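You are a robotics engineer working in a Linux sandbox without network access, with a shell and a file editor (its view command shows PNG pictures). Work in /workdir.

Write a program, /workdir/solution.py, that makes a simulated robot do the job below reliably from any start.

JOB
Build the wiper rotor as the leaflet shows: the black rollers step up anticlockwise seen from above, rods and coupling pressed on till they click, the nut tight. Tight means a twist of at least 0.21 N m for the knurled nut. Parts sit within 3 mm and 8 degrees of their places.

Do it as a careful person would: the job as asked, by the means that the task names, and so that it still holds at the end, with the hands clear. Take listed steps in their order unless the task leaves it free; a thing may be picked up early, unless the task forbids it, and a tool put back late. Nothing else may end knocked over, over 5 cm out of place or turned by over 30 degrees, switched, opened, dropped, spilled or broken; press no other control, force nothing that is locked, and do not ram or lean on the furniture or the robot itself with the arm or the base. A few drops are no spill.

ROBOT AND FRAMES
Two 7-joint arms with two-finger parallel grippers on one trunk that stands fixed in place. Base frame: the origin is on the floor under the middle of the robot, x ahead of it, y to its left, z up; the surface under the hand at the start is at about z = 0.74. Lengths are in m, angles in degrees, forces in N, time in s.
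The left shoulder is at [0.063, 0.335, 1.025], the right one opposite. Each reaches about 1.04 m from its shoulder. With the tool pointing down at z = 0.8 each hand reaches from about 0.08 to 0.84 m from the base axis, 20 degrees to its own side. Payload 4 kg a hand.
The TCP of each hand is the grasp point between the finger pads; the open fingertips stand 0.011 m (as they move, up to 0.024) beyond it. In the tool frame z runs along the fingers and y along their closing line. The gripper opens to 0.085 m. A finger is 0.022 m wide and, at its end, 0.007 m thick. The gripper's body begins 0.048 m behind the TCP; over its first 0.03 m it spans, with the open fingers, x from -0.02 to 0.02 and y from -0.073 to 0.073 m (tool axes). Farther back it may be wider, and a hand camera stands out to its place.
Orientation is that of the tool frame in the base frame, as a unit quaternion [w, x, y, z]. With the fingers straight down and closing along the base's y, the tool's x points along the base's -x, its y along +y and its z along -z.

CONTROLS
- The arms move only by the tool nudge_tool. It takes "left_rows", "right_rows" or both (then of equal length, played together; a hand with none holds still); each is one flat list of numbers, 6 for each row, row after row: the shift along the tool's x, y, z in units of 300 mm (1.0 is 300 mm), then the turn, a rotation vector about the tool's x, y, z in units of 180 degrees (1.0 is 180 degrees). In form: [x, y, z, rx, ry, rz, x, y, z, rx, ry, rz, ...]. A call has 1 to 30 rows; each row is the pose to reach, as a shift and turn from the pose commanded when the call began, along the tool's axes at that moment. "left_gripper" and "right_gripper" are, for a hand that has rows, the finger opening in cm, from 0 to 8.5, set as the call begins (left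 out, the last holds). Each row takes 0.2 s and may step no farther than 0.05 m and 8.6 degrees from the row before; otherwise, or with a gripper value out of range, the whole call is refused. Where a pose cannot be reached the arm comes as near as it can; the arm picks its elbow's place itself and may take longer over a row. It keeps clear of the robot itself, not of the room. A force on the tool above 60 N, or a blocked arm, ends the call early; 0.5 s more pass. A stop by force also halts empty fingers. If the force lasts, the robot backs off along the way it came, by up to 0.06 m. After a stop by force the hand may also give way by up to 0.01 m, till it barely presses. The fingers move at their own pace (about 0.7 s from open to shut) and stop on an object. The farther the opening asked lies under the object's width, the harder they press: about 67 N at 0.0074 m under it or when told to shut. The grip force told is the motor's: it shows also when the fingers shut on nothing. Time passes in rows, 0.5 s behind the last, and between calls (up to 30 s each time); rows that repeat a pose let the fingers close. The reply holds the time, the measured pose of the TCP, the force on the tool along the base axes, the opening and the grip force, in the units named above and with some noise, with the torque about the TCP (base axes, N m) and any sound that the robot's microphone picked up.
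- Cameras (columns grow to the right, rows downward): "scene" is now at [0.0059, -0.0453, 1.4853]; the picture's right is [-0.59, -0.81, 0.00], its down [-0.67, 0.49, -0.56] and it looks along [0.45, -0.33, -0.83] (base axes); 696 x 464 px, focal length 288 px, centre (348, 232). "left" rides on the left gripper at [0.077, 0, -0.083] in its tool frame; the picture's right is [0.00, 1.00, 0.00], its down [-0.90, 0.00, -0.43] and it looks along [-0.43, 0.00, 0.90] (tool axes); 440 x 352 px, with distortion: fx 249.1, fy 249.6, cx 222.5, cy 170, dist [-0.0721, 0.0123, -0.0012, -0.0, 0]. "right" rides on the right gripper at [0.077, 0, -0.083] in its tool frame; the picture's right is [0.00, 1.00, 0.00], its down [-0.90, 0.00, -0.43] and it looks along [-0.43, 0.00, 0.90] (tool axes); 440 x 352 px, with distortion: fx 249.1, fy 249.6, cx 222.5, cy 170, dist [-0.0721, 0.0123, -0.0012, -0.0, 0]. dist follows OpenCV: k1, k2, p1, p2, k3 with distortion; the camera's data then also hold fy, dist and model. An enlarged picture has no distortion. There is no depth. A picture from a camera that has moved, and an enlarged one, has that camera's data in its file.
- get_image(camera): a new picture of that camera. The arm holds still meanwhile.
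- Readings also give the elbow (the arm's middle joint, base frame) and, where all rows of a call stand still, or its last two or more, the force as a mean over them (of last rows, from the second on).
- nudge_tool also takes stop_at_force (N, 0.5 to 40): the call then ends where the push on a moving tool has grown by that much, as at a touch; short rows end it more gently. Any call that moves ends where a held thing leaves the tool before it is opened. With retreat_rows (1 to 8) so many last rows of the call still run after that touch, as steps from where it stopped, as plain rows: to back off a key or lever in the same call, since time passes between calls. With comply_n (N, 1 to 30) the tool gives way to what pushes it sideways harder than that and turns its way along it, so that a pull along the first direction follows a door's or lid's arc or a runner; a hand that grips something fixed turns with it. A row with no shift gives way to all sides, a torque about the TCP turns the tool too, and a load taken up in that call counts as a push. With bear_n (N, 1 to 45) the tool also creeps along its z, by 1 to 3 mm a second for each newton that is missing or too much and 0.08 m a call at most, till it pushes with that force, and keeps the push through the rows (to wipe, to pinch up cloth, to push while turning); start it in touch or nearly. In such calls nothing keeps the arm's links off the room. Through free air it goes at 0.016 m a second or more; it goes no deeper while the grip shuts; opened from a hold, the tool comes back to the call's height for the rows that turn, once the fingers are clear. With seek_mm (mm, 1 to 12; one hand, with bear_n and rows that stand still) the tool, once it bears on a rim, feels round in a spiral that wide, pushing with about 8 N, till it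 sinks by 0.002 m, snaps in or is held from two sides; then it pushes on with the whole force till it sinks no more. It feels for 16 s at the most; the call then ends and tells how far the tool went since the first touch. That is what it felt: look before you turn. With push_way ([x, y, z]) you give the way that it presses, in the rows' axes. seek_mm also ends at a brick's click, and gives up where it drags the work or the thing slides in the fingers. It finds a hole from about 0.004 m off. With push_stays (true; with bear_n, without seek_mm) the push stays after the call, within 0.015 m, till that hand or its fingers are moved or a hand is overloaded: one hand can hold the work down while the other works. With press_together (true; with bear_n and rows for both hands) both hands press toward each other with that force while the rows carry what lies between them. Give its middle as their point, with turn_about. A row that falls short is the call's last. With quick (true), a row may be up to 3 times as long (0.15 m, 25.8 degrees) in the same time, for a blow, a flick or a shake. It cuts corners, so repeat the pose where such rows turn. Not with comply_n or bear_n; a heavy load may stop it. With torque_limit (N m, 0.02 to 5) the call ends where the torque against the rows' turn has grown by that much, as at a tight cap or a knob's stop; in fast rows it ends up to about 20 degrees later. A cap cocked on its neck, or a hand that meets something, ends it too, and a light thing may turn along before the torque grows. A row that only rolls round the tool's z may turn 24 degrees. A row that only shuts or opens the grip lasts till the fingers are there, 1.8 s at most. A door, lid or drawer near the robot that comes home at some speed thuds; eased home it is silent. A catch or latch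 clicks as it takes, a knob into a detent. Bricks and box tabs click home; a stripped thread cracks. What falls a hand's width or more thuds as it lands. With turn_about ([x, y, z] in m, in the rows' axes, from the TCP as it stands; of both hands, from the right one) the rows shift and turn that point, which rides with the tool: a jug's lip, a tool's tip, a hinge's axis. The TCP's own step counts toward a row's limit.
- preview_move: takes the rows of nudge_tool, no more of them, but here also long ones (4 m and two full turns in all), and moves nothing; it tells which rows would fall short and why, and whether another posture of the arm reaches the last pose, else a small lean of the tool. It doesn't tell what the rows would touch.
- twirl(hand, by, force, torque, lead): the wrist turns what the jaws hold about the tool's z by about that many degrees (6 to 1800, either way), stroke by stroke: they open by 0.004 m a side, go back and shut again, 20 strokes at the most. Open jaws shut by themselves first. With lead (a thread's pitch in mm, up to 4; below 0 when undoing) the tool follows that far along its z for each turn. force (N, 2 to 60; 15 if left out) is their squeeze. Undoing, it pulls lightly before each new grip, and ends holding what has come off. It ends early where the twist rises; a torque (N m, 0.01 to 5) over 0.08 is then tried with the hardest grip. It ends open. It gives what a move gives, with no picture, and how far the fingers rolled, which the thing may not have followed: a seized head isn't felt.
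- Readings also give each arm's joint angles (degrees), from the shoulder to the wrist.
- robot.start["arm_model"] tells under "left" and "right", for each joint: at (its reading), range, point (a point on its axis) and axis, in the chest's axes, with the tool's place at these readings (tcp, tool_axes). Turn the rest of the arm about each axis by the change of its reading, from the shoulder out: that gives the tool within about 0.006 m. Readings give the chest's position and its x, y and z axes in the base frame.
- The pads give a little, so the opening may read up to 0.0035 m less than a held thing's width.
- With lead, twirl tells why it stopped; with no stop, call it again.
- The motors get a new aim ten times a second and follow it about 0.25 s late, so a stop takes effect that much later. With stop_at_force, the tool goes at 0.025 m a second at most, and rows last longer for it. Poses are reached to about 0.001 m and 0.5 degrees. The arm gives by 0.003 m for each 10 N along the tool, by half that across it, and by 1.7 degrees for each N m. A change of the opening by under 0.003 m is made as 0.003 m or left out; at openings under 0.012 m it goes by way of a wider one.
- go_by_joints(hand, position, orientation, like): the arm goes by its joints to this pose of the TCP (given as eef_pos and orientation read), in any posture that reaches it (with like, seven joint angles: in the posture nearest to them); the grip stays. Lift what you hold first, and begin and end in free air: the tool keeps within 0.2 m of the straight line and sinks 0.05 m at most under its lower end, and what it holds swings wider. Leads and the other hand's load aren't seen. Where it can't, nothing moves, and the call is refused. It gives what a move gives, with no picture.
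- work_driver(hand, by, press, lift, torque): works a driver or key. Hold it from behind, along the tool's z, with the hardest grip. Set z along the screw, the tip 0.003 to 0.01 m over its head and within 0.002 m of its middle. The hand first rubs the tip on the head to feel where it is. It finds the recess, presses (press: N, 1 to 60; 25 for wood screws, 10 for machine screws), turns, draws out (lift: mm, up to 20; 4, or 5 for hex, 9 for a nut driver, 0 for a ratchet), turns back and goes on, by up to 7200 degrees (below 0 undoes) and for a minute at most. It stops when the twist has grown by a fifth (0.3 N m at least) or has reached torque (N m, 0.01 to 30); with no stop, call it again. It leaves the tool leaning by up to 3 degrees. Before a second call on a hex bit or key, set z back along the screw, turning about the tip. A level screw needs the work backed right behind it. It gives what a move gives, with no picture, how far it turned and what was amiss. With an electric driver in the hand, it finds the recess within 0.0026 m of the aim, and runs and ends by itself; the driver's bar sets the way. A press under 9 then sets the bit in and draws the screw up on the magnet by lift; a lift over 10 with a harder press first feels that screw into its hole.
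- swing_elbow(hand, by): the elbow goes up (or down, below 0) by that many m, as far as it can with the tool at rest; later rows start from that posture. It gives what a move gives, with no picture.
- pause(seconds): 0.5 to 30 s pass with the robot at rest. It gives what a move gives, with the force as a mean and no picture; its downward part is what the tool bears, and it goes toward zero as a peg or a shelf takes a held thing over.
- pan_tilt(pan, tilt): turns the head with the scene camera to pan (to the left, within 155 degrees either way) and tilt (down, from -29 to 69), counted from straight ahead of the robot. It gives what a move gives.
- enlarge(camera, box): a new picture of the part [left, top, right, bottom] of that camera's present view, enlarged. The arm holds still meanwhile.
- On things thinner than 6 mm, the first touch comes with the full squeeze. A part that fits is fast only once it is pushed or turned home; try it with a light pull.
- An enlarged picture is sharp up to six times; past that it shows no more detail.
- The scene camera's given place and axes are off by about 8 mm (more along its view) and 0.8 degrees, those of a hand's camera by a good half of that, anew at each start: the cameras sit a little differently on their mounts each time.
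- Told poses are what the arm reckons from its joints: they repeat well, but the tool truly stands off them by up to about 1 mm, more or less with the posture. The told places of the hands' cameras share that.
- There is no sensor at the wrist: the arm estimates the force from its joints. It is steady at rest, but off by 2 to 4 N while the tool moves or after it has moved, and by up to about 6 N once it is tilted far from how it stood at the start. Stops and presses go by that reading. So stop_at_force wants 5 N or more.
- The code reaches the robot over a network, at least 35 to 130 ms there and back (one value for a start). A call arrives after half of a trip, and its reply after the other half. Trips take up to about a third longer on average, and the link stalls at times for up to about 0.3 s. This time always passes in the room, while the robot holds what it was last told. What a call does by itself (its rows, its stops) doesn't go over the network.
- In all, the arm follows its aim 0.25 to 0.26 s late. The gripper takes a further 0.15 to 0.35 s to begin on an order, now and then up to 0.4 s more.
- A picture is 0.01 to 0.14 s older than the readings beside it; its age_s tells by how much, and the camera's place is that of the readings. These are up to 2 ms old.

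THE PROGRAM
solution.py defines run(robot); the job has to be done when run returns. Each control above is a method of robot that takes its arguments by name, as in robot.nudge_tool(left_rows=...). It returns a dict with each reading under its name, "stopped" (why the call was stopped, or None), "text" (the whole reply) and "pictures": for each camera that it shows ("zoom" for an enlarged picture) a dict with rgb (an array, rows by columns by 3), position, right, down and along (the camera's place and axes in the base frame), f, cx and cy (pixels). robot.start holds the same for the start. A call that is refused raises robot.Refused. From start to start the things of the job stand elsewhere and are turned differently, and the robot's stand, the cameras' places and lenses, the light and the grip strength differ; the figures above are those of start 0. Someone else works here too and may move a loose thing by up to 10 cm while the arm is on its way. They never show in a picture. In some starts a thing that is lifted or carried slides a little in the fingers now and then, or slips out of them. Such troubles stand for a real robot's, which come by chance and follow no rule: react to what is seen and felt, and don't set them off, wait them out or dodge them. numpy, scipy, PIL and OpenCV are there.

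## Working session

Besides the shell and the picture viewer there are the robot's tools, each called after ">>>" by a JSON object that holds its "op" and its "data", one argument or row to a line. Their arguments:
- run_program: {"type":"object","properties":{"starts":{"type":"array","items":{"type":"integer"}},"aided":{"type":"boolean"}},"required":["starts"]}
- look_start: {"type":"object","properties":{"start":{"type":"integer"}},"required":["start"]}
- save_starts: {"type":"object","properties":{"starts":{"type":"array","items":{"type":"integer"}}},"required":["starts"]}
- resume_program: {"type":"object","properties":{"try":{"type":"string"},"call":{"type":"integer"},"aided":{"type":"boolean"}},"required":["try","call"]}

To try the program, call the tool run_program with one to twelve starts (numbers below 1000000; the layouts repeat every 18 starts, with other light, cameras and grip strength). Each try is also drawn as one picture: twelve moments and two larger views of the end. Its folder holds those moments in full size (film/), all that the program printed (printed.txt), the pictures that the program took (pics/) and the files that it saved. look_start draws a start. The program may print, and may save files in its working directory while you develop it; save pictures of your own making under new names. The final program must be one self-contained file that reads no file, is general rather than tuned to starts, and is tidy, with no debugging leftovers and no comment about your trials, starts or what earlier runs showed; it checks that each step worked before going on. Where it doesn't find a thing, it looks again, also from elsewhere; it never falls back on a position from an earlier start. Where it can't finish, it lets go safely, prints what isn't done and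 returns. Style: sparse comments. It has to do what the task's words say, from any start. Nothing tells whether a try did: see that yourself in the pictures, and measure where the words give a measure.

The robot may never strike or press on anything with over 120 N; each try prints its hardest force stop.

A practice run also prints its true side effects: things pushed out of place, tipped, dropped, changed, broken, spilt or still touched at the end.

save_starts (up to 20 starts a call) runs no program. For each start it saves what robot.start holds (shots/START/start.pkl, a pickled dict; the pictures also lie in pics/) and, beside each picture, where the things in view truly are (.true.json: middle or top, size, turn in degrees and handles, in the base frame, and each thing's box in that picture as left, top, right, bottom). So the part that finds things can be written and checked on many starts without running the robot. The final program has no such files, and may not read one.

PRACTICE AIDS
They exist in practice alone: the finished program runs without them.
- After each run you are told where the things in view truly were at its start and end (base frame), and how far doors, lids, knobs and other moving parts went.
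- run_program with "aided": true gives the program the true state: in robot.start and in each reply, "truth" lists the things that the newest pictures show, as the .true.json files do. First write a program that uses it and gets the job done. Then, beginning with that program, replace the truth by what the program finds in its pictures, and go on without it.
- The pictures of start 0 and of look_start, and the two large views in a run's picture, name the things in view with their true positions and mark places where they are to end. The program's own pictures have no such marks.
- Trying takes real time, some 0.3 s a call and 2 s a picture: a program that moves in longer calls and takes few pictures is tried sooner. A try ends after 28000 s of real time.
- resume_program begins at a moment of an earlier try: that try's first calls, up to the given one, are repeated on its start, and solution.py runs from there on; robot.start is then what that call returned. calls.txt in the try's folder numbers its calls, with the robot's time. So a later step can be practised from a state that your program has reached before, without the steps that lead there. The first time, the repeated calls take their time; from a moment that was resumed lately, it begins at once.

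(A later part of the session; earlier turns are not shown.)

```bash
cd /workdir; cat src/a_geom.py src/b_vision.py
```

```text
"""Builds the wiper rotor with the right arm, guided by its hand camera.

Lengths are in mm and angles in degrees; the robot's own units appear only in Hand.
"""
import cv2
import numpy as np
from scipy.optimize import least_squares
from scipy.spatial import cKDTree
from scipy.spatial.transform import Rotation

UP = np.array([0.0, 0.0, 1.0])
BENCH = 740.0


class Trouble(Exception):
    """A step did not work; it may be tried again."""


class GiveUp(Exception):
    """The job cannot be carried on."""


def vec(*values):
    return np.array(values, float)


def norm(v):
    return float(np.linalg.norm(v))


def wrap(angle, period=360.0):
    return (angle + period / 2) % period - period / 2


def bearing(v):
    return float(np.degrees(np.arctan2(v[1], v[0])))


def heading(angle):
    return vec(np.cos(np.radians(angle)), np.sin(np.radians(angle)), 0)


def turn(v):
    return Rotation.from_rotvec(v, degrees=True).as_matrix()


def turn_of(R):
    return Rotation.from_matrix(R).as_rotvec(degrees=True)


def tool_axes(yaw, tilt=0.0):
    """Fingers down and leaning towards yaw by tilt; the camera is on the side opposite to yaw."""
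    return turn(UP * yaw) @ turn([0, -tilt, 0]) @ np.diag([-1.0, 1.0, -1.0])


class Pose:
    def __init__(self, p=(0, 0, 0), R=np.eye(3)):
        self.p, self.R = np.array(p, float), R

    def __call__(self, points):
        return np.asarray(points) @ self.R.T + self.p

    def __mul__(self, other):
        return Pose(self(other.p), self.R @ other.R)

    def inverse(self):
        return Pose(-self.p @ self.R, self.R.T)

    def local(self, points):
        return (np.asarray(points) - self.p) @ self.R

    def shifted(self, d):
        return Pose(self.p + d, self.R)

    def varied(self, x):
        return Pose(self.p + self.R @ x[:3], self.R @ turn(x[3:]))

    @property
    def yaw(self):
        return bearing(self.R[:, 0])

    @property
    def lean(self):
        return float(np.degrees(np.arccos(np.clip(self.R[2, 2], -1, 1))))


def upright(p, yaw=0.0):
    return Pose(p, turn(UP * yaw))


def circle(x, y, z, r, n):
    a = np.linspace(0, 2 * np.pi, n, endpoint=False)
    out = np.stack([np.cos(a), np.sin(a), 0 * a], 1)
    return vec(x, y, z) + r * out, np.cross(UP, out)


def segment(a, b, step):
    a, b = vec(*a), vec(*b)
    t = np.linspace(0, 1, max(2, int(norm(b - a) / step) + 1))[:, None]
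    return a + t * (b - a), (b - a) / norm(b - a) + 0 * t


class Shape:
    """Circular rims (x, y, z, r), upright cylinders (x, y, z0, z1, r) and straight edges.

    Walls show their sides as edges; cores only hide what is behind them.
    """

    def __init__(self, rims=(), walls=(), cores=(), lines=()):
        self.rims, self.walls, self.cores, self.lines = list(rims), list(walls), list(cores), list(lines)

    def __add__(self, other):
        return Shape(self.rims + other.rims, self.walls + other.walls,
                     self.cores + other.cores, self.lines + other.lines)

    def at(self, x, y, z):
        def move(cylinders):
            return [(a + x, b + y, z0 + z, z1 + z, r) for a, b, z0, z1, r in cylinders]
        return Shape([(a + x, b + y, c + z, r) for a, b, c, r in self.rims], move(self.walls), move(self.cores),
                     [(vec(*a) + (x, y, z), vec(*b) + (x, y, z)) for a, b in self.lines])

    def solid(self):
        return Shape(cores=self.walls + self.cores)

    def hides(self, points, eye):
        hidden = np.zeros(len(points), bool)
        d = eye - points
        d[np.abs(d[:, 2]) < 1e-6, 2] = 1e-6
        for x, y, z0, z1, r in self.walls + self.cores:
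            ends = np.clip((vec(z0 + 0.3, z1 - 0.3) - points[:, 2:]) / d[:, 2:], 0, 1)
            t0, t1 = ends.min(1), ends.max(1)
            o = points[:, :2] - (x, y)
            t = np.clip(-(o * d[:, :2]).sum(1) / ((d[:, :2] ** 2).sum(1) + 1e-9), t0, t1)
            hidden |= (np.linalg.norm(o + t[:, None] * d[:, :2], axis=1) < r - 0.3) & (t1 > t0)
        return hidden

    def outline(self, eye):
        """The edge points seen from eye, and the edges' directions."""
        curves = [circle(*rim, int(np.clip(4 * rim[3], 24, 120))) for rim in self.rims]
        curves += [segment(a, b, 2.5) for a, b in self.lines]
        for x, y, z0, z1, r in self.walls:
            d = eye[:2] - (x, y)
            half = np.degrees(np.arccos(min(1.0, r / max(norm(d), 1e-6))))
            for side in (-1, 1):
                foot = vec(x, y, 0) + r * heading(bearing(d) + side * half)
                curves.append(segment(foot + UP * (z0 + 1), foot + UP * (z1 - 1), 2.5))
        points, along = np.vstack([c[0] for c in curves]), np.vstack([c[1] for c in curves])
        seen = ~self.hides(points, eye)
        return points[seen], along[seen]

    def tops(self):
        """Points round the top of each cylinder, for keeping clear of it."""
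        return np.vstack([circle(x, y, z1, r, int(np.clip(r, 8, 40)))[0] for x, y, _, z1, r in self.walls + self.cores])


def sleeve(height, radius, bore):
    return Shape([(0, 0, height, radius - 0.5), (0, 0, height, bore), (0, 0, 0.3, radius)],
                 [(0, 0, 0, height, radius)])


def marks(shape):
    """The part of the shape's outline that tells how it is turned."""
    return Shape([rim for rim in shape.rims if rim[0] or rim[1]], shape.walls, shape.cores)


PITCH_RADIUS = 44.0
SOCKETS = [PITCH_RADIUS * heading(120 * k) for k in range(3)]
SOCKET_TOP = 20.0
SHOULDER = 123.0
SHAFT_TOP = 192.0
ROD_FOOT = 4.5
COUPLING_FOOT = 178.0
THREAD_PITCH = 1.75
RUN_DOWN = 2160.0       # about how far the nut turns till it meets the dish
RACK_TOP = 30.0
RACK_SLOTS = [vec(0, y, 0) for y in (60, 0, -60)]


def spider_shape():
    shape = Shape([(0, 0, 20, 14.3), (0, 0, 20, 7.25)], cores=[(0, 0, 0, 20, 15)])
    for s in SOCKETS:
        side = np.cross(UP, s) * 5.5 / PITCH_RADIUS
        shape += Shape([(s[0], s[1], 8, 11), (s[0], s[1], 8, 5.6)], cores=[(s[0], s[1], 0, 8, 11)],
                       lines=[(0.4 * s + k * side + 8 * UP, 0.75 * s + k * side + 8 * UP) for k in (-1, 1)])
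    return shape


def turned(*steps, top=(), bottom=()):
    """A round part as seen from any side: its steps (z0, z1, r) and the radii of further rims on its end faces."""
    rims = [(0, 0, z, r - 0.4) for z0, z1, r in steps for z in (z0, z1)]
    rims += [(0, 0, steps[-1][1], r) for r in top] + [(0, 0, 0, r) for r in bottom]
    return Shape(rims, [(0, 0, *step) for step in steps])


class Kind:
    def __init__(self, label, count, height, width, pinch, shape, body, colour, face=0, least=0.6, slide=0):
        self.label, self.count, self.height, self.width, self.shape = label, count, height, width, shape
        self.pinch = pinch      # height of the fingertips over its foot
        self.body = body        # its shape once it has fallen over
        self.colour = colour    # ranges of lightness and yellowness against the mat
        self.face = face        # radius of a circle on the top face, where its colour is read
        self.least = least      # how well its edges have to match
        self.slide = slide      # how far it may slide down its rod once let go
        self.keyed = not slide  # it has a right way up
        self.hull = np.vstack([shape.tops(), shape.tops() * (1, 1, 0)])

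    def at_rest(self, spot, yaw, lean):
        """Its pose over spot when it stands (lean 0), lies (90) or is upside down (180)."""
        R = turn(UP * yaw) @ turn([0, lean, 0])
        return Pose(spot + UP * (self.width if lean == 90 else self.height) / 2 - R[:, 2] * self.height / 2, R)


STEEL, YELLOW = ((-0.6, 3), (-0.4, 0.1)), ((-0.5, 3), (0.2, 3))
ROD_SHAPE = Shape([(0, 0, 135, 2.5), (0, 0, 0.5, 5)], [(0, 0, 0, 129, 5)], [(0, 0, 129, 135, 3)])
ROD = Kind('guide rod', 3, 135, 10, 103, ROD_SHAPE, ROD_SHAPE, STEEL)
RING = Kind('thrust ring', 3, 9, 22, 0.5, Shape([(0, 0, 9, 10.5), (0, 0, 9, 6.5)], cores=[(0, 0, 0, 9, 11)]),
            turned((0, 9, 11), top=[6.5], bottom=[6.5]), ((0, 3), (0.03, 0.7)), 8.5, slide=65)
BLACK = Kind('black roller', 3, 20, 26, 3, sleeve(20, 13, 7.5), turned((0, 20, 13), top=[7.5], bottom=[7.5]),
             ((-4, 0.3), (-0.45, 0.1)), 10, 0.42, slide=55)
WHITE = Kind('white roller', 6, 36, 26, 14, sleeve(36, 13, 7.5), turned((0, 36, 13), top=[7.5], bottom=[7.5]),
             ((0.35, 3), (-0.4, 0.05)), 10, 0.7, slide=45)
SPIDER = Kind('top spider', 1, 20, 30, 10, spider_shape(), None, STEEL, 11, 0.5)
DISH = Kind('distributor dish', 1, 14, 54, 1.2,
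            Shape([(0, 0, 12, 27), (0, 0, 12, 24.4), (0, 0, 14, 12), (0, 0, 14, 7.25)], cores=[(0, 0, 0, 12, 27), (0, 0, 0, 14, 12)]),
            turned((0, 12, 27), (12, 14, 12), top=[7.25], bottom=[7.25]), STEEL, 9.6, 0.5)
NUT = Kind('knurled nut', 1, 17, 32, 5, Shape([(0, 0, 17, 15.3), (0, 0, 17, 6.25)], cores=[(0, 0, 0, 17, 16)]),
           turned((0, 5, 11), (5, 17, 15.8), top=[6.25], bottom=[6.25]), YELLOW, 11, 0.7)
COUPLING = Kind('coupling', 1, 22, 34, 5, Shape([(0, 0, 22, 16.4)], [(0, 0, 0, 22, 17)]),
                turned((0, 22, 17), bottom=[5]), YELLOW, 4, 0.7)
LOOSE = [RING, BLACK, WHITE, SPIDER, DISH, NUT, COUPLING]

DISC = Shape([(0, 0, 12, 60)], cores=[(0, 0, 0, 12, 60)])
SHAFT = Shape(cores=[(0, 0, 12, 20, 15), (0, 0, 20, SHOULDER, 10.3), (0, 0, SHOULDER, 156, 7.3),
                     (0, 0, 156, 174, 6.3), (0, 0, 174, SHAFT_TOP, 5)])
BOSSES = Shape([(x, y, SOCKET_TOP, r) for x, y, _ in SOCKETS for r in (10.5, 6.7)],
               cores=[(x, y, 12, SOCKET_TOP, 11) for x, y, _ in SOCKETS])
RACK = Shape(cores=[(0, y, 0, RACK_TOP, 19) for y in range(-60, 61, 15)],
             lines=[((x, -75, RACK_TOP), (x, 75, RACK_TOP)) for x in (-19, 19)]
             + [((-15, y, RACK_TOP), (15, y, RACK_TOP)) for y in (-79.5, 79.5)])


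# From the rack's middle: the wall, the logger and the places where a part may be put down.
WALL = -240.0
LOGGER = np.array([(x, y, 100) for x in range(-170, 0, 20) for y in range(480, 600, 20)], float)
SPOTS = np.array([(x, y, 0) for x in range(-370, -60, 30) for y in range(-160, 360, 30)], float)
# From the right end of its foot.
LEAFLET = np.array([(0.52 * z - 4, y, z) for y in range(-8, 450, 18) for z in range(0, 290, 18)])

# ---------------------------------------------------------------- seeing

MOUNT = Pose((76.7, 0, -83.0), np.stack([vec(0, 1, 0), vec(-0.9026, 0, -0.4305), vec(-0.4305, 0, 0.9026)], 1))
FRAME = (440, 352)
LENS_F, LENS_CENTRE = 249.3, vec(222.5, 170)


def sample(image, uv, how=cv2.INTER_LINEAR):
    return cv2.remap(image, uv.astype(np.float32), None, how, borderMode=cv2.BORDER_CONSTANT)


def edge_field(log_image, valid=None):
    """Edge directions as doubled angles, near unit length at every clear edge."""
    gx = cv2.Sobel(log_image, cv2.CV_32F, 1, 0) / 8
    gy = cv2.Sobel(log_image, cv2.CV_32F, 0, 1) / 8
    field = np.dstack([(gx * gx - gy * gy).sum(2), (2 * gx * gy).sum(2)])
    power = np.linalg.norm(field, axis=2)
    floor = 12 * np.median(power if valid is None else power[valid]) + 2e-4
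    field /= (power + floor)[..., None]
    return field if valid is None else field * valid[..., None]


def doubled(normals):
    return np.stack([normals[:, 0] ** 2 - normals[:, 1] ** 2, 2 * normals[:, 0] * normals[:, 1]], 1)


class View:
    """An undistorted picture from the hand camera."""

    def __init__(self, picture, trim):
        axes = np.stack([picture['right'], picture['down'], picture['along']], 1)
        self.told = Pose(1000 * np.asarray(picture['position']), Rotation.from_matrix(axes).as_matrix())
        self.tool = self.told * MOUNT.inverse()
        self.eye = self.told.varied(trim)
        self.f, self.centre = picture['f'], vec(picture['cx'], picture['cy']) - 0.5
        self.rgb = np.ascontiguousarray(picture['rgb'][..., :3])
        self.log = cv2.GaussianBlur(np.log(self.rgb.astype(np.float32) + 20), (0, 0), 0.8)
        self.field = edge_field(self.log)
        self.noise = float(np.median(np.linalg.norm(np.diff(self.log, axis=1), axis=2)))
        self.boxes = np.zeros((0, 2, 3))
        green = self.rgb[::2, ::2][self.log[::2, ::2, 1] - self.log[::2, ::2, 0] > 0.09]
        self.mat = np.median(green, axis=0) if len(green) > 200 else vec(60, 85, 70)

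    def pixel(self, points):
        d = self.eye.local(points)
        return d[..., :2] / np.maximum(d[..., 2:], 1.0) * self.f + self.centre

    def ground(self, uv, z):
        uv = np.asarray(uv, float)
        d = np.concatenate([(uv - self.centre) / self.f, np.ones(uv.shape[:-1] + (1,))], -1) @ self.eye.R.T
        return self.eye.p + d * (z - self.eye.p[2]) / np.minimum(d[..., 2:], -0.2)

    def scale(self, point):
        return self.f / max(self.eye.local(point)[2], 1.0)

    def shows(self, points, margin=4):
        """Which points are in the picture and not behind the gripper."""
        uv = self.pixel(points)
        inside = (uv > margin).all(-1) & (uv < vec(*self.rgb.shape[1::-1]) - margin).all(-1)
        eye = self.tool.local(self.eye.p)
        d = self.tool.local(points) - eye + 1e-9
        for low, high in self.boxes:
            a, b = (low - eye) / d, (high - eye) / d
            enter, leave = np.minimum(a, b).max(-1), np.maximum(a, b).min(-1)
            inside &= ~((enter < leave) & (enter < 1) & (leave > 0))
        return inside

    def outline(self, shape, pose, screens=()):
        points, along = shape.outline(pose.local(self.eye.p))
        seen = self.shows(pose(points))
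        for other, where in screens:
            seen &= ~other.hides(where.local(pose(points)), where.local(self.eye.p))
        return points[seen], along[seen]

    def normals(self, pose, points, along):
        uv = self.pixel(pose(points))
        t = self.pixel(pose(points + 0.1 * along)) - uv
        t /= np.linalg.norm(t, axis=1)[:, None] + 1e-12
        return uv, t[:, ::-1] * (1, -1)

    def edges(self, pose, points, along, reach):
        """The nearest clear edge across each outline point: its pixel, the normal and a weight."""
        uv, n = self.normals(pose, points, along)
        if not len(uv):
            return uv, n, np.zeros(0)
        k = np.arange(-np.ceil(reach) - 1.5, np.ceil(reach) + 1.6, 0.5)
        line = uv[:, None] + n[:, None] * k[:, None]
        profile = sum(sample(self.log, line + a * n[:, None, ::-1] * (1, -1), cv2.INTER_CUBIC) for a in (-1.5, 0, 1.5)) / 3
        g, k = np.linalg.norm(profile[:, 2:] - profile[:, :-2], axis=2), k[1:-1]
        least = max(0.025, 2.2 * self.noise)
        peak = (g[:, 1:-1] >= g[:, 2:]) & (g[:, 1:-1] > g[:, :-2]) & (g[:, 1:-1] > least) & (g[:, 1:-1] < 3)
        merit = peak * np.sqrt(g[:, 1:-1]) * np.exp(-0.5 * (k[1:-1] / reach) ** 2)
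        i, j = np.arange(len(uv)), merit.argmax(1) + 1
        a, b, c = g[i, j - 1], g[i, j], g[i, j + 1]
        found = merit.max(1) > 0
        offset = found * (k[j] + 0.25 * np.clip((a - c) / np.minimum(a - 2 * b + c, -1e-9), -2, 2))
        return uv + n * offset[:, None], n, found * np.minimum(1, b / (3 * least))

    def support(self, shape, pose, screens=(), slack=0.5):
        """The share of the visible outline that has an edge within slack."""
        points, along = self.outline(shape, pose, screens)
        if len(points) < 10:
            return 0.0
        limit = max(1.0, slack * self.scale(pose(points.mean(0))))
        uv, n, w = self.edges(pose, points, along, limit)
        aligned = (sample(self.field, uv[None])[0] * doubled(n)).sum(1) > 0.1
        return float(np.mean((w > 0) & aligned & (np.linalg.norm(uv - self.pixel(pose(points)), axis=1) < limit)))

    def search(self, shape, poses, shifts, step, screens=()):
        """The best match among the poses, each tried with all the shifts."""
        field = cv2.GaussianBlur(self.field, (0, 0), max(0.5, 0.4 * step * self.scale(poses[0].p)))
        best, merit = poses[0], -np.inf
        for pose in poses:
            points, along = self.outline(shape, pose, screens)
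            if len(points) < 10:
                continue
            n = doubled(self.normals(pose, points, along)[1])
            score = (sample(field, self.pixel(pose(points)[None] + shifts[:, None])) * n).sum(2).mean(1)
            if score.max() > merit:
                best, merit = pose.shifted(shifts[score.argmax()]), score.max()
        return best

    def green(self, points):
        """Which points are as green as the mat."""
        colour = sample(self.log, self.pixel(points))
        return colour[..., 1] - colour[..., 0] > 0.45 * np.log((self.mat[1] + 20) / (self.mat[0] + 20))

    def colour(self, points):
        """The median colour of those points that can be seen."""
        points = points[self.shows(points, 1)]
        if len(points) < 3:
            return None
        return np.median(sample(self.rgb, self.pixel(points)[None])[0], axis=0)


def grid(a, b, reach_a, reach_b, step):
    i, j = np.meshgrid(np.arange(-(reach_a // step), reach_a // step + 1), np.arange(-(reach_b // step), reach_b // step + 1))
    return step * (i.reshape(-1, 1) * vec(*a) + j.reshape(-1, 1) * vec(*b))


def level_grid(reach, step):
    return grid((1, 0, 0), (0, 1, 0), reach, reach, step)


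def fit(views, shape, pose, spread, reach=2.0, screens=(), trim=None, trim_spread=None, prior=None):
    """Settles the pose on the edges in the views; spread is how far each of its six numbers may go from prior.

    With trim, the camera's mounting error is fitted too and returned as well.
    """
    prior = prior or pose
    sigma = np.maximum(np.concatenate([spread, [] if trim is None else trim_spread]), 1e-3)
    start = prior.inverse() * pose
    x = np.concatenate([start.p, turn_of(start.R), [] if trim is None else trim])

    def place(x):
        if trim is not None:
            for view in views:
                view.eye = view.told.varied(x[6:])
        return prior.varied(x[:6])

    def project(x):
        now = place(x)
        return np.vstack([view.pixel(now(points)) for view, (points, _) in zip(views, outlines)])

    widest = max(2.0, reach * views[0].scale(pose.p))
    for pixels in np.geomspace(widest, 1.5, 5):
        now = place(x)
        outlines = [view.outline(shape, now, screens) for view in views]
        uv, n, w = map(np.concatenate, zip(*[view.edges(now, *o, pixels) for view, o in zip(views, outlines)]))
        if w.sum() < 5:
            break
        base = project(x)
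        J = np.stack([((project(x + 0.01 * e) - base) * n).sum(1) * 100 for e in np.eye(len(x))], 1) * sigma
        r0, step, soft = ((base - uv) * n).sum(1), np.zeros(len(x)), max(0.5, pixels / 3)
        for _ in range(4):
            weight = 0.1 * w / (soft ** 2 + (r0 + J @ step) ** 2)
            step = -np.linalg.solve(J.T @ (J * weight[:, None]) + np.eye(len(x)), J.T @ (weight * r0) + x / sigma)
        x = x + sigma * step
    return place(x) if trim is None else (place(x), x[6:])


def raster(view, z, step):
    """A level grid of points that covers the picture."""
    h, w = view.rgb.shape[:2]
    corners = view.ground([(0, 0), (w, 0), (0, h), (w, h)], z)
    low = np.maximum(corners.min(0), view.eye.p - 480)
    high = np.minimum(corners.max(0), view.eye.p + 480)
    x, y = np.meshgrid(np.arange(low[0], high[0], step), np.arange(low[1], high[1], step))
    return np.dstack([x, y, z + 0 * x])


def peaks(score, least, apart):
    return np.argwhere((score > least) & (score >= cv2.dilate(score, np.ones((apart, apart), np.uint8))))


class TopView:
    """A picture redrawn as from straight above, true to scale (1 px = 1 mm) at one height."""

    def __init__(self, view, z):
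        self.points = raster(view, z, 1)
        (h, w), (rows, columns) = view.rgb.shape[:2], self.points.shape[:2]
        self.valid = np.repeat(np.repeat(view.shows(self.points[::4, ::4]), 4, 0), 4, 1)[:rows, :columns]
        self.valid = cv2.erode(self.valid.astype(np.uint8), np.ones((5, 5), np.uint8)) > 0
        blur = 0.5 * view.scale(view.ground((w / 2, h / 2), z))
        source = cv2.GaussianBlur(view.log, (0, 0), blur) if blur > 0.6 else view.log
        self.field = edge_field(sample(source, view.pixel(self.points)), self.valid if self.valid.any() else None)

    def match(self, points, along, least):
        """Places where the outline, seen from above, matches at least that well."""
        half = int(np.abs(points[:, :2]).max()) + 3
        kernel = np.zeros((2 * half + 1, 2 * half + 1, 2), np.float32)
        cell = np.round(points[:, :2]).astype(int) + half
        np.add.at(kernel, (cell[:, 1], cell[:, 0]), -doubled(along) / len(points))
        score = sum(cv2.filter2D(self.field[..., c], -1, kernel[..., c], borderType=cv2.BORDER_CONSTANT) for c in (0, 1))
        return [(float(score[i, j]), self.points[i, j]) for i, j in peaks(score, least, 13)]


def flat_outline(shape, z):
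    """The shape's edges at about that height, closely sampled."""
    curves = [circle(*rim, int(8 * rim[3])) for rim in shape.rims if abs(rim[2] - z) < 1]
    curves += [segment(a, b, 1) for a, b in shape.lines if abs(a[2] - z) < 1]
    return np.vstack([c[0] for c in curves]), np.vstack([c[1] for c in curves])
```

```bash
cd /workdir; cat src/c_find.py src/d_hand.py src/e_plan.py
```

```text
# ---------------------------------------------------------------- finding

class Part:
    def __init__(self, kind, pose, merit=1.0):
        self.kind, self.pose, self.merit = kind, pose, merit

    @property
    def rest(self):
        return 90 * round(self.pose.lean / 90)

    @property
    def screen(self):
        return self.kind.body if self.rest else self.kind.shape, self.pose

    @property
    def middle(self):
        return self.pose(self.kind.height / 2 * UP)

    @property
    def points(self):
        levels = np.linspace(0, 1, 2 + self.kind.height // 14 * bool(self.rest))
        return self.pose(np.vstack([self.kind.shape.tops() * (1, 1, t) for t in levels]))

    def reversed(self):
        return Part(self.kind, self.pose * Pose(self.kind.height * UP, turn([0, 180, 0])), self.merit)


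def tint(view, points):
    """Lightness, redness and yellowness at the points, compared with the mat."""
    colour = view.colour(points)
    if colour is None:
        return None
    ratio = np.log((colour + 3) / (view.mat + 3))
    return ratio.mean(), ratio[0] - ratio[1], ratio[1] - ratio[2]


def has_colour(view, kind, pose):
    if pose.lean < 20 and kind is ROD:
        return True
    if pose.lean < 20:
        seen = tint(view, pose(circle(0, 0, kind.height, kind.face, 24)[0]))
    else:
        seen = tint(view, pose(np.vstack([circle(0, 0, t * kind.height, 0.28 * kind.width, 10)[0] for t in (0.2, 0.5, 0.8)])))
    slack = 0 if pose.lean < 20 else 0.4
    return seen is not None and seen[1] > 0.05 and kind.colour[0][0] - slack <= seen[0] <= kind.colour[0][1] \
        and kind.colour[1][0] <= seen[2] <= kind.colour[1][1]


def mat_share(view, points):
    """The share of the visible points that show the mat."""
    points = points[view.shows(points, 1)]
    return float(view.green(points[None]).mean()) if len(points) > 4 else 0.0


def best_yaw(view, shape, p, screens=()):
    pose = view.search(shape, [upright(p, a) for a in range(0, 120, 4)], level_grid(2, 1), 2, screens)
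    return fit([view], shape, pose, (3, 3, 0, 0, 0, 5), screens=screens)


def sight_rotor(view, shape):
    found = []
    for _, p in TopView(view, BENCH + 12).match(*flat_outline(DISC, 12), 0.25):
        pose = best_yaw(view, shape, vec(p[0], p[1], BENCH))
        if view.shows(pose(np.array(SOCKETS) + 12 * UP)).all():
            found.append((view.support(shape, pose, slack=0.8), pose))
    return max(found, key=lambda f: f[0], default=(0.0, None))


def sight_rack(view):
    top, found = TopView(view, BENCH + RACK_TOP), []
    points, along = flat_outline(RACK, RACK_TOP)
    for yaw in range(-9, 10, 3):
        R = turn(UP * yaw)
        found += [(score, upright((p[0], p[1], BENCH), yaw)) for score, p in top.match(points @ R.T, along @ R.T, 0.3)]
    for score, pose in sorted(found, key=lambda f: -f[0]):
        face = pose(grid((1, 0, 0), (0, 1, 0), 12, 72, 6) + RACK_TOP * UP)
        if view.shows(face).all() and mat_share(view, face) < 0.3 and mat_share(view, pose(segment((-45, -70, 0), (-45, 70, 0), 5)[0])) > 0.4:
            return score, fit([view], RACK, pose, (3, 3, 0, 0, 0, 3))
    return 0.0, None


def sight_leaflet(views, rack):
    """The right end of the leaflet's foot, where paper begins behind the rack."""
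    along = np.arange(200, -180, -3.0)

    def paper(line, depth):
        points, votes = line(np.c_[depth + 0 * along, along, 0 * along]), 0 * along
        for view in views:
            colour = sample(view.rgb, view.pixel(points)[None])[0].astype(float)
            votes += view.shows(points) * np.sign(colour[:, 0] - 1.8 * view.mat[0])
        return np.sign(votes)

    best = (60, rack * upright((35, -110, 0)))
    for line in (rack * upright((x, 0, 0), yaw) for x in range(25, 85, 3) for yaw in range(-6, 7, 3)):
        gain = np.cumsum(2 * paper(line, 4) - paper(line, -4))
        if gain.max() > best[0]:
            best = (gain.max(), line * upright((0, along[gain.argmax()], 0)))
    return best[1]


def sight_parts(view, kinds):
    """The parts of these kinds that stand on the mat."""
    found, tops = [], {}
    for kind in kinds:
        level = kind.shape.rims[0][2]
        if level not in tops:
            tops[level] = TopView(view, BENCH + level)
        for score, p in tops[level].match(*flat_outline(kind.shape, level), kind.least):
            pose = upright((p[0], p[1], BENCH))
            if not has_colour(view, kind, pose) or mat_share(view, pose(circle(0, 0, 0, kind.width / 2 + 12, 36)[0])) < 0.3:
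                continue
            if kind is SPIDER:
                pose = best_yaw(view, kind.shape, pose.p)
                if view.support(Shape(kind.shape.rims[2:]), pose, slack=0.8) < 0.5:
                    continue
            found.append(Part(kind, pose, score))
    return found


def patches(view, kind, rest, screens):
    """Poses at which a patch that isn't mat, nor any known thing, has the size of the fallen part."""
    points = raster(view, BENCH + (kind.width if rest == 90 else kind.height) / 2, 2)
    odd, known = ~view.green(points), np.zeros(points.shape[:2], np.uint8)
    behind = view.ground(view.pixel(points[odd]), BENCH)
    known[odd] = np.any([shape.hides(pose.local(behind), pose.local(view.eye.p)) for shape, pose in screens], axis=0)
    known = cv2.dilate(known, np.ones((5, 5), np.uint8)) > 0
    field = (view.shows(points) * np.where(odd, ~known, -1)).astype(np.float32)
    half = (max(kind.height, kind.width) + 30) // 4
    x, y = 2.0 * np.mgrid[-half:half + 1, -half:half + 1][::-1]
    yaws, scores = range(0, 180, 180 if rest == 180 else 3 if kind is ROD else 15), []
    for c, s, _ in map(heading, yaws):
        beyond = np.hypot(x, y) - kind.width / 2 if rest == 180 else \
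            np.maximum(abs(c * x + s * y) - kind.height / 2, abs(c * y - s * x) - kind.width / 2)
        inner, outer = beyond < -0.5, (beyond > 3) & (beyond < 8)
        scores.append(cv2.filter2D(field, -1, inner / inner.sum() - 0.6 * outer / outer.sum(), borderType=cv2.BORDER_CONSTANT))
    best, score = np.argmax(scores, axis=0), np.max(scores, axis=0)
    found = sorted(peaks(score, 0.7 if kind is ROD else 0.9, half | 1), key=lambda cell: -score[tuple(cell)])
    return [kind.at_rest(vec(*points[i, j, :2], BENCH), yaws[best[i, j]], rest) for i, j in found[:6]]


def settle(views, kind, spot, yaw, rest, screens, reach):
    """The part in that rest that best fits the views near spot."""
    turns = [0] if rest != 90 else range(-4, 5) if kind is ROD else range(-24, 25, 6)
    poses = [kind.at_rest(spot, yaw + a, rest) for a in turns]
    pose = views[0].search(kind.body, poses, level_grid(reach, 1), 1, screens)
    spread = (1, 3, 3, 4, 0.5, 0) if rest == 90 else (3, 3, 1, 0, 0, 0)
    pose = fit(views, kind.body, pose, spread, screens=screens)
    return Part(kind, pose, np.mean([view.support(kind.body, pose, screens, slack=0.7) for view in views]))


def sight_fallen(view, kind, screens):
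    """The parts of this kind that lie on their side or upside down."""
    found = []
    for rest in (90, 180) if kind in (DISH, NUT, COUPLING) else (90,) if kind.body else ():
        for pose in patches(view, kind, rest, screens):
            if has_colour(view, kind, pose):
                spot = vec(*Part(kind, pose).middle[:2], BENCH)
                found.append(settle([view], kind, spot, bearing(pose.R[:, 2]), rest, screens, 5))
    return [part for part in found if part.merit > 0.45 and has_colour(view, kind, part.pose)]


def distinct(sightings, screens):
    """One part for each thing in the sightings (part, view); what only overlaps a better one is left out."""
    parts, screens = [], list(screens)
    for part, view in sorted(sightings, key=lambda s: -s[0].merit - (s[0].kind in (SPIDER, DISH))):
        same = [p for p in parts if p.kind is part.kind and norm(p.middle - part.middle) < 15]
        behind = view.ground(view.pixel(part.middle if part.rest else part.pose(part.kind.height * UP)), BENCH)[None]
        if same:
            same[0].merit = min(same[0].merit + 0.08, 1.0)
        elif not any(shape.hides(pose.local(behind), pose.local(view.eye.p))[0] for shape, pose in screens):
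            parts.append(part)
            screens.append(part.screen)
    return parts

# ---------------------------------------------------------------- moving

SHOULDERS = {'right': vec(60, -330, 1025), 'left': vec(60, 330, 1025)}
UPPER_ARM, FOREARM, WRIST_TO_TCP = 420.8, 314.3, 309.5
PALM = -48.0


def tip_reach(opening):
    """How far the fingertips stand beyond the TCP."""
    return float(np.interp(opening, [0, 26, 42, 54, 70, 85], [24, 23.2, 21.6, 19.7, 16, 11]))


def gripper_boxes(opening):
    half, tip = opening / 2, tip_reach(opening)
    boxes = [((-14, -42, -105), (14, 42, PALM)), ((-38, -38, -300), (38, 38, -104)),
             ((-57, -21, -129), (-30, 21, -87)), ((63, -17, -123), (103, 17, -86)),
             ((30, -8, -134), (70, 8, -107)), ((30, -46, -170), (86, 46, -137)), ((-65, -65, -380), (65, 65, -230))]
    finger = [((-11, half, tip - 38), (11, half + 7.5, tip)), ((-9, half + 7, tip - 42), (9, half + 13.5, tip - 6)),
              ((-14.5, half, tip - 47), (14.5, half + 16, tip - 38)), ((-14.5, half, tip - 60), (14.5, half + 37, tip - 46)),
              ((-20, min(half, 14), -90), (20, half + 15, tip - 60)), ((-12, 40, -98), (12, max(70, half + 40), tip - 66))]
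    for (x0, y0, z0), (x1, y1, z1) in finger:
        boxes += [((x0, y0, z0), (x1, y1, z1)), ((x0, -y1, z0), (x1, -y0, z1))]
    return np.array(boxes, float)


def posture(tool):
    """With the elbow up: shoulder-to-wrist distance, the wrist's bend and its roll (joint 7)."""
    d = tool.p - WRIST_TO_TCP * tool.R[:, 2] - SHOULDERS['right']
    span = norm(d)
    inner = np.arccos(np.clip((span ** 2 + FOREARM ** 2 - UPPER_ARM ** 2) / (2 * span * FOREARM), -1, 1))
    pitch = np.arcsin(d[2] / span) - inner
    forearm = np.cos(pitch) * heading(bearing(d)) + np.sin(pitch) * UP
    hinge = tool.R.T @ np.cross(forearm, tool.R[:, 2])
    bend = np.degrees(np.arccos(np.clip(forearm @ tool.R[:, 2], -1, 1)))
    swivel = np.degrees(np.arccos(np.clip(tool.R @ hinge @ heading(bearing(d) + 90) / (norm(hinge) + 1e-9), -1, 1)))
    return span, bend, float(np.degrees(np.arctan2(hinge[0], -hinge[1]))), swivel


class Chain:
    """The arm's joints, from the robot's own model."""

    def __init__(self, start, side):
        model, chest = start['arm_model'][side], 1000 * vec(*start['chest position'])
        self.at, self.axes = vec(*model['at']), np.array(model['axis'])
        self.points = 1000 * np.array(model['point']) + chest
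        self.tool = Pose(1000 * vec(*model['tcp']) + chest, Rotation.from_matrix(np.array(model['tool_axes']).T).as_matrix())

    def forward(self, angles):
        pose, points, axes = Pose(), [], []
        for point, axis, angle in zip(self.points, self.axes, angles - self.at):
            points.append(pose(point))
            axes.append(pose.R @ axis)
            R = turn(axis * angle)
            pose = pose * Pose(point - R @ point, R)
        return pose * self.tool, np.array(points), np.array(axes)

    def solve(self, goal):
        """Joint angles for a pose, with the elbow up."""
        angles = vec(bearing(goal.p - self.points[0]), 25, 0, 85, 0, 70, posture(goal)[2])
        free = [0, 1, 3, 4, 5, 6]
        for _ in range(40):
            tool, points, axes = self.forward(angles)
            error = np.r_[goal.p - tool.p, 300 * np.radians(turn_of(goal.R @ tool.R.T))]
            J = np.vstack([np.cross(axes, tool.p - points).T, 300 * axes.T])[:, free]
            step = np.degrees(np.linalg.solve(J.T @ J + 100 * np.eye(6), J.T @ error))
            angles[free] += step * min(1, 15 / (np.abs(step).max() + 1e-9))
            if np.abs(step).max() < 0.05:
                break
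        return angles

    def swing(self, start, goal):
        """The tool's poses as all the joints turn evenly from start to goal."""
        count = 2 + int(max(np.abs(goal - start)[:6].max() / 2.5, abs(goal[6] - start[6]) / 8))
        return [self.forward(angles)[0] for angles in np.linspace(start, goal, count)]


def eased(poses, pace=1.0):
    """Rows along a path of closely spaced poses, starting and ending gently."""
    costs = [max(norm(b.p - a.p) / 45, norm(turn_of(a.R.T @ b.R)) / 7.8, 1e-6) for a, b in zip(poses, poses[1:])]
    marks = np.r_[0, np.cumsum(costs)] / pace
    count = int(np.ceil(max(1.35 * marks[-1], min(3, 8 * marks[-1]), 1)))
    speed = np.minimum(1, np.minimum(np.arange(count) + 0.8, count - np.arange(count) - 0.2) / (0.25 * count))
    rows = []
    for mark in np.cumsum(speed) / speed.sum() * marks[-1]:
        i = min(np.searchsorted(marks, mark), len(poses) - 1)
        a, b, t = poses[i - 1], poses[i], (mark - marks[i - 1]) / (marks[i] - marks[i - 1])
        rows.append(Pose(a.p + t * (b.p - a.p), a.R @ turn(t * turn_of(a.R.T @ b.R))))
    return rows


class Hand:
    def __init__(self, robot, side):
        self.robot, self.side = robot, side
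        self.chain = Chain(robot.start, side)
        self.bias = np.zeros(3)
        self.trim = np.zeros(6)
        self.heard = ''
        self.read(robot.start)
        self.aim = self.tool

    def read(self, reply):
        w, x, y, z = reply[self.side + '_orientation']
        self.reply = reply
        self.tool = Pose(1000 * vec(*reply[self.side + '_eef_pos']) + self.bias, Rotation.from_quat([x, y, z, w]).as_matrix())
        self.opening = 1000 * reply[self.side + '_opening']
        self.force = vec(*reply[self.side + '_force'])
        self.torque = vec(*reply[self.side + '_ft_torque'])
        self.joints = vec(*reply[self.side + '_joint angles'])
        self.heard += ' '.join(line for line in reply['text'].splitlines() if line.startswith('heard'))
        return reply['stopped']

    def play(self, rows, grip=None, onward=False, **options):
        """Goes through the poses, one a row; returns why it was stopped, or None.

        With onward they count from the last row instead of from the tool, which gives way under load.
        """
        if grip is not None:
            options[self.side + '_gripper'] = float(np.clip(grip, 0, 85)) / 10
        if not onward:
            self.aim = self.tool
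        for first in range(0, len(rows), 30):
            numbers, last = [], np.zeros(3)
            for pose in rows[first:first + 30]:
                step = self.aim.inverse() * pose
                short = turn_of(step.R)
                last = min(short, short * (1 - 360 / max(norm(short), 1e-6)), key=lambda v: norm(v - last))
                numbers += [float(v) for v in np.r_[step.p / 300, last / 180]]
            stopped = self.read(self.robot.nudge_tool(**{self.side + '_rows': numbers}, **options))
            if stopped:
                return stopped
            self.aim = pose
        return None

    def go(self, goal, pace=1.0, rest=0, **options):
        return self.play(eased([self.tool, goal], pace) + [goal] * rest, **options)

    def grip(self, opening):
        return self.play([self.tool] * 2, grip=opening)

    def bear(self, force, rows=4, **options):
        """Presses straight down with that force."""
        return self.play([self.tool] * rows, bear_n=force, push_way=[float(v) for v in -UP @ self.tool.R], **options)

    def let_go(self, opening):
        """Takes the push off first, so that the hand doesn't dive as the fingers open."""
        if self.force[2] > 5:
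            self.bear(2, rows=6)
        self.grip(opening)

    def jump(self, goal):
        """Goes by the joints, which keeps the elbow up; rows would swing it towards the wall as the wrist rolls."""
        x, y, z, w = Rotation.from_matrix(goal.R).as_quat()
        return self.read(self.robot.go_by_joints(
            hand=self.side, position=[float(v) for v in (goal.p - self.bias) / 1000],
            orientation=[float(v) for v in (w, x, y, z)], like=[float(v) for v in self.chain.solve(goal)]))

    def snap(self, box):
        view = View(self.robot.enlarge(camera=self.side, box=[int(round(v)) for v in box])['pictures']['zoom'], self.trim)
        view.boxes = np.delete(gripper_boxes(self.opening), range(1, 7), 0)
        self.bias = self.bias + view.tool.p - self.tool.p
        self.tool = view.tool
        return view

    def look(self, points, margin=10.0):
        """An enlarged picture that holds the points, with margin round them."""
        d = (self.tool * MOUNT.varied(self.trim)).local(np.atleast_2d(points))
        depth = np.maximum(d[:, 2:], 30)
        uv = d[:, :2] / depth
        uv = LENS_CENTRE + LENS_F * uv / (1 + 0.06 * np.minimum((uv ** 2).sum(1, keepdims=True), 1))
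        pad = margin * LENS_F / depth
        low, high = np.clip((uv - pad).min(0), 0, FRAME), np.clip((uv + pad).max(0), 0, FRAME)
        size = vec(*FRAME) * np.clip(((high - low) / FRAME).max(), 0.2, 1)
        low = np.clip((low + high - size) / 2, 0, FRAME - size)
        return self.snap([*low, *(low + size)])


# ---------------------------------------------------------------- planning

TILTS = (0, -6, 6, -12, 12, -18, 18, -25, 25, -32, 32)
LEANS = range(-60, 46, 5)       # the tilts for turning a fallen part
YAWS = range(0, 360, 10)
GAP = 14.0                      # how much wider than a part the fingers come down
CORNERS = np.array([(i, j, k) for i in (0, 1) for j in (0, 1) for k in (0, 1)])


def extent(R, boxes):
    """How far the boxes reach from the TCP towards -x, -y and -z."""
    return -(boxes[:, CORNERS, [0, 1, 2]].reshape(-1, 3) @ R.T).min(0)


def lowest(tool, boxes, cloud, margin):
    """The least height of the TCP over this spot at which the boxes clear the cloud."""
    near = cloud[np.linalg.norm(cloud[:, :2] - tool.p[:2], axis=1) < 140 + 300 * norm(tool.R[:2, 2])]
    q, d = tool.local(near)[:, None], 1e-9 - tool.R[2]
    a, b = (boxes[:, 0] - margin - q) / d, (boxes[:, 1] + margin - q) / d
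    enter, leave = np.minimum(a, b).max(-1), np.maximum(a, b).min(-1)
    return tool.p[2] + leave[enter < leave].max(initial=-1000)


def strain(tool, spare):
    """A cost for awkward postures; infinite unless the arm reaches them with that much to spare."""
    span, bend, roll, swivel = posture(tool)
    if min(span - 246, 730 - span, 2 * (bend - 11), 2 * (115.5 - bend), 168 - abs(roll), 88 - swivel) < spare:
        return np.inf
    return max(0, span - 695, 290 - span) / 12 + max(0, bend - 100, 25 - bend) / 10 + 0.4 * (roll / 120) ** 4


def within_reach(tool):
    """The same TCP, with the tool leant as far as the arm needs."""
    for _ in range(60):
        span, bend = posture(tool)[:2]
        way = 1 if span > 727 or bend > 114 else -1 if span < 249 or bend < 12 else 0
        if not way:
            break
        tool = Pose(tool.p, turn(way * heading(bearing(tool.p - SHOULDERS['right']) - 90)) @ tool.R)
    return tool


def outward(p):
    """The yaw at which the wrist's roll is in the middle of its range."""
    return bearing(p - SHOULDERS['right']) + 180


def sweep(start, goal):
    """Poses from start to goal; the wrist rolls the way that keeps it within its range."""
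    yaws = [bearing(pose.R[:, 1]) - 90 for pose in (start, goal)]
    leans = [tool_axes(yaw).T @ pose.R for yaw, pose in zip(yaws, (start, goal))]
    rolls = [wrap(yaw - outward(pose.p)) for yaw, pose in zip(yaws, (start, goal))]
    change = turn_of(leans[0].T @ leans[1])
    poses = []
    for t in np.linspace(0, 1, 2 + int(max(norm(goal.p - start.p) / 15, abs(rolls[1] - rolls[0]) / 5, norm(change) / 4))):
        p = start.p + t * (goal.p - start.p)
        poses.append(Pose(p, tool_axes(outward(p) + rolls[0] + t * (rolls[1] - rolls[0])) @ leans[0] @ turn(t * change)))
    return poses


def taut(heights):
    """The lowest arch that lies on or above all the heights."""
    out = np.array(heights, float)
    for i in range(len(out)):
        for j in range(i + 2, len(out)):
            out[i:j + 1] = np.maximum(out[i:j + 1], np.linspace(heights[i], heights[j], j - i + 1))
    return out


def route(start, goal, boxes, cloud, wall, floor):
    """Poses from over the start to over the goal that pass above everything."""
    poses = sweep(start, goal)
    heights = np.linspace(max(floor, start.p[2]), max(floor, goal.p[2]), len(poses))
    for _ in range(5):
        poses = [within_reach(Pose((pose.p[0], pose.p[1], z), pose.R)) for pose, z in zip(poses, heights)]
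        poses = [pose.shifted((0, max(0, wall + extent(pose.R, boxes)[1] - pose.p[1]), 0)) for pose in poses]
        needed = np.array([max(lowest(pose, boxes, cloud, 18), BENCH + 50 + extent(pose.R, boxes)[2]) for pose in poses])
        if (needed < heights + 1).all():
            return poses
        heights = taut(np.maximum(heights, needed))
    raise Trouble('there is no clear way for the hand')


def longest_leg(hand, poses, boxes, cloud, wall, floor):
    """The index of a pose far along the route that one even turn of the joints reaches clear of everything."""
    def clear(pose):
        _, side, under = extent(pose.R, boxes)
        return pose.p[1] - side > wall - 5 and pose.p[2] > max(floor - 10, BENCH + 41 + under, lowest(pose, boxes, cloud, 9))

    last = len(poses) - 1
    while last:
        angles = hand.chain.solve(poses[last])
        if abs(angles[0] - hand.joints[0]) < 75 and all(map(clear, hand.chain.swing(hand.joints, angles)[1:-1])):
            break
        last = last * 2 // 3
    return last


def grasp_pose(kind, foot, yaw, tilt, pinch=None):
    """The tool as it grips a part that stands at foot."""
    R, slope = tool_axes(yaw, tilt), abs(np.sin(np.radians(tilt)))
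    aside = np.clip(tilt / 2.5, -8, 8) * (kind.height < 15 and not pinch)
    touch = foot + UP * ((pinch or kind.pinch) + (11 - abs(aside)) * slope)
    return Pose(touch - R @ (aside, 0, tip_reach(kind.width)), R)


def fallen_grasp(part, yaw, tilt):
    kind = part.kind
    half = (kind.width if part.rest == 90 else kind.height) / 2
    middle = part.pose(100 * UP) if kind is ROD else part.middle
    return grasp_pose(kind, middle - half * UP, yaw, tilt, max(0.5, half - 10))


def open_boxes(kind):
    """The room that the gripper takes as it opens or shuts round such a part."""
    return np.concatenate([gripper_boxes(kind.width + GAP), gripper_boxes(kind.width)[7:9]])


def landings(kind, grip, rest):
    """The ways to let go of a part held at grip so that it settles in that rest, as (cost, tool pose over the origin)."""
    half, across = (kind.width / 2, kind.height / 2) if rest == 90 else (kind.height / 2, kind.width / 2)
    out = []
    for tilt in LEANS:
        R = tool_axes(0, tilt)
        part = Part(kind, Pose(R=R) * grip)
        height = max(-part.pose(kind.hull)[:, 2].min(), extent(R, open_boxes(kind))[2] + 0.5)
        off, fall = abs(part.pose.lean - rest), height + part.middle[2] - half
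        if off <= max(2.6, np.degrees(np.arctan2(across, half)) - 22) and fall < 10:
            out.append((off / 12 + fall / 4 + abs(tilt) / 15, Pose(height * UP - part.middle * (1, 1, 0), R)))
    return sorted(out, key=lambda way: way[0])


def distance(points, cloud):
    """How far each point is from the cloud, seen from above."""
    return cKDTree(cloud[:, :2]).query(points[:, :2])[0]
```

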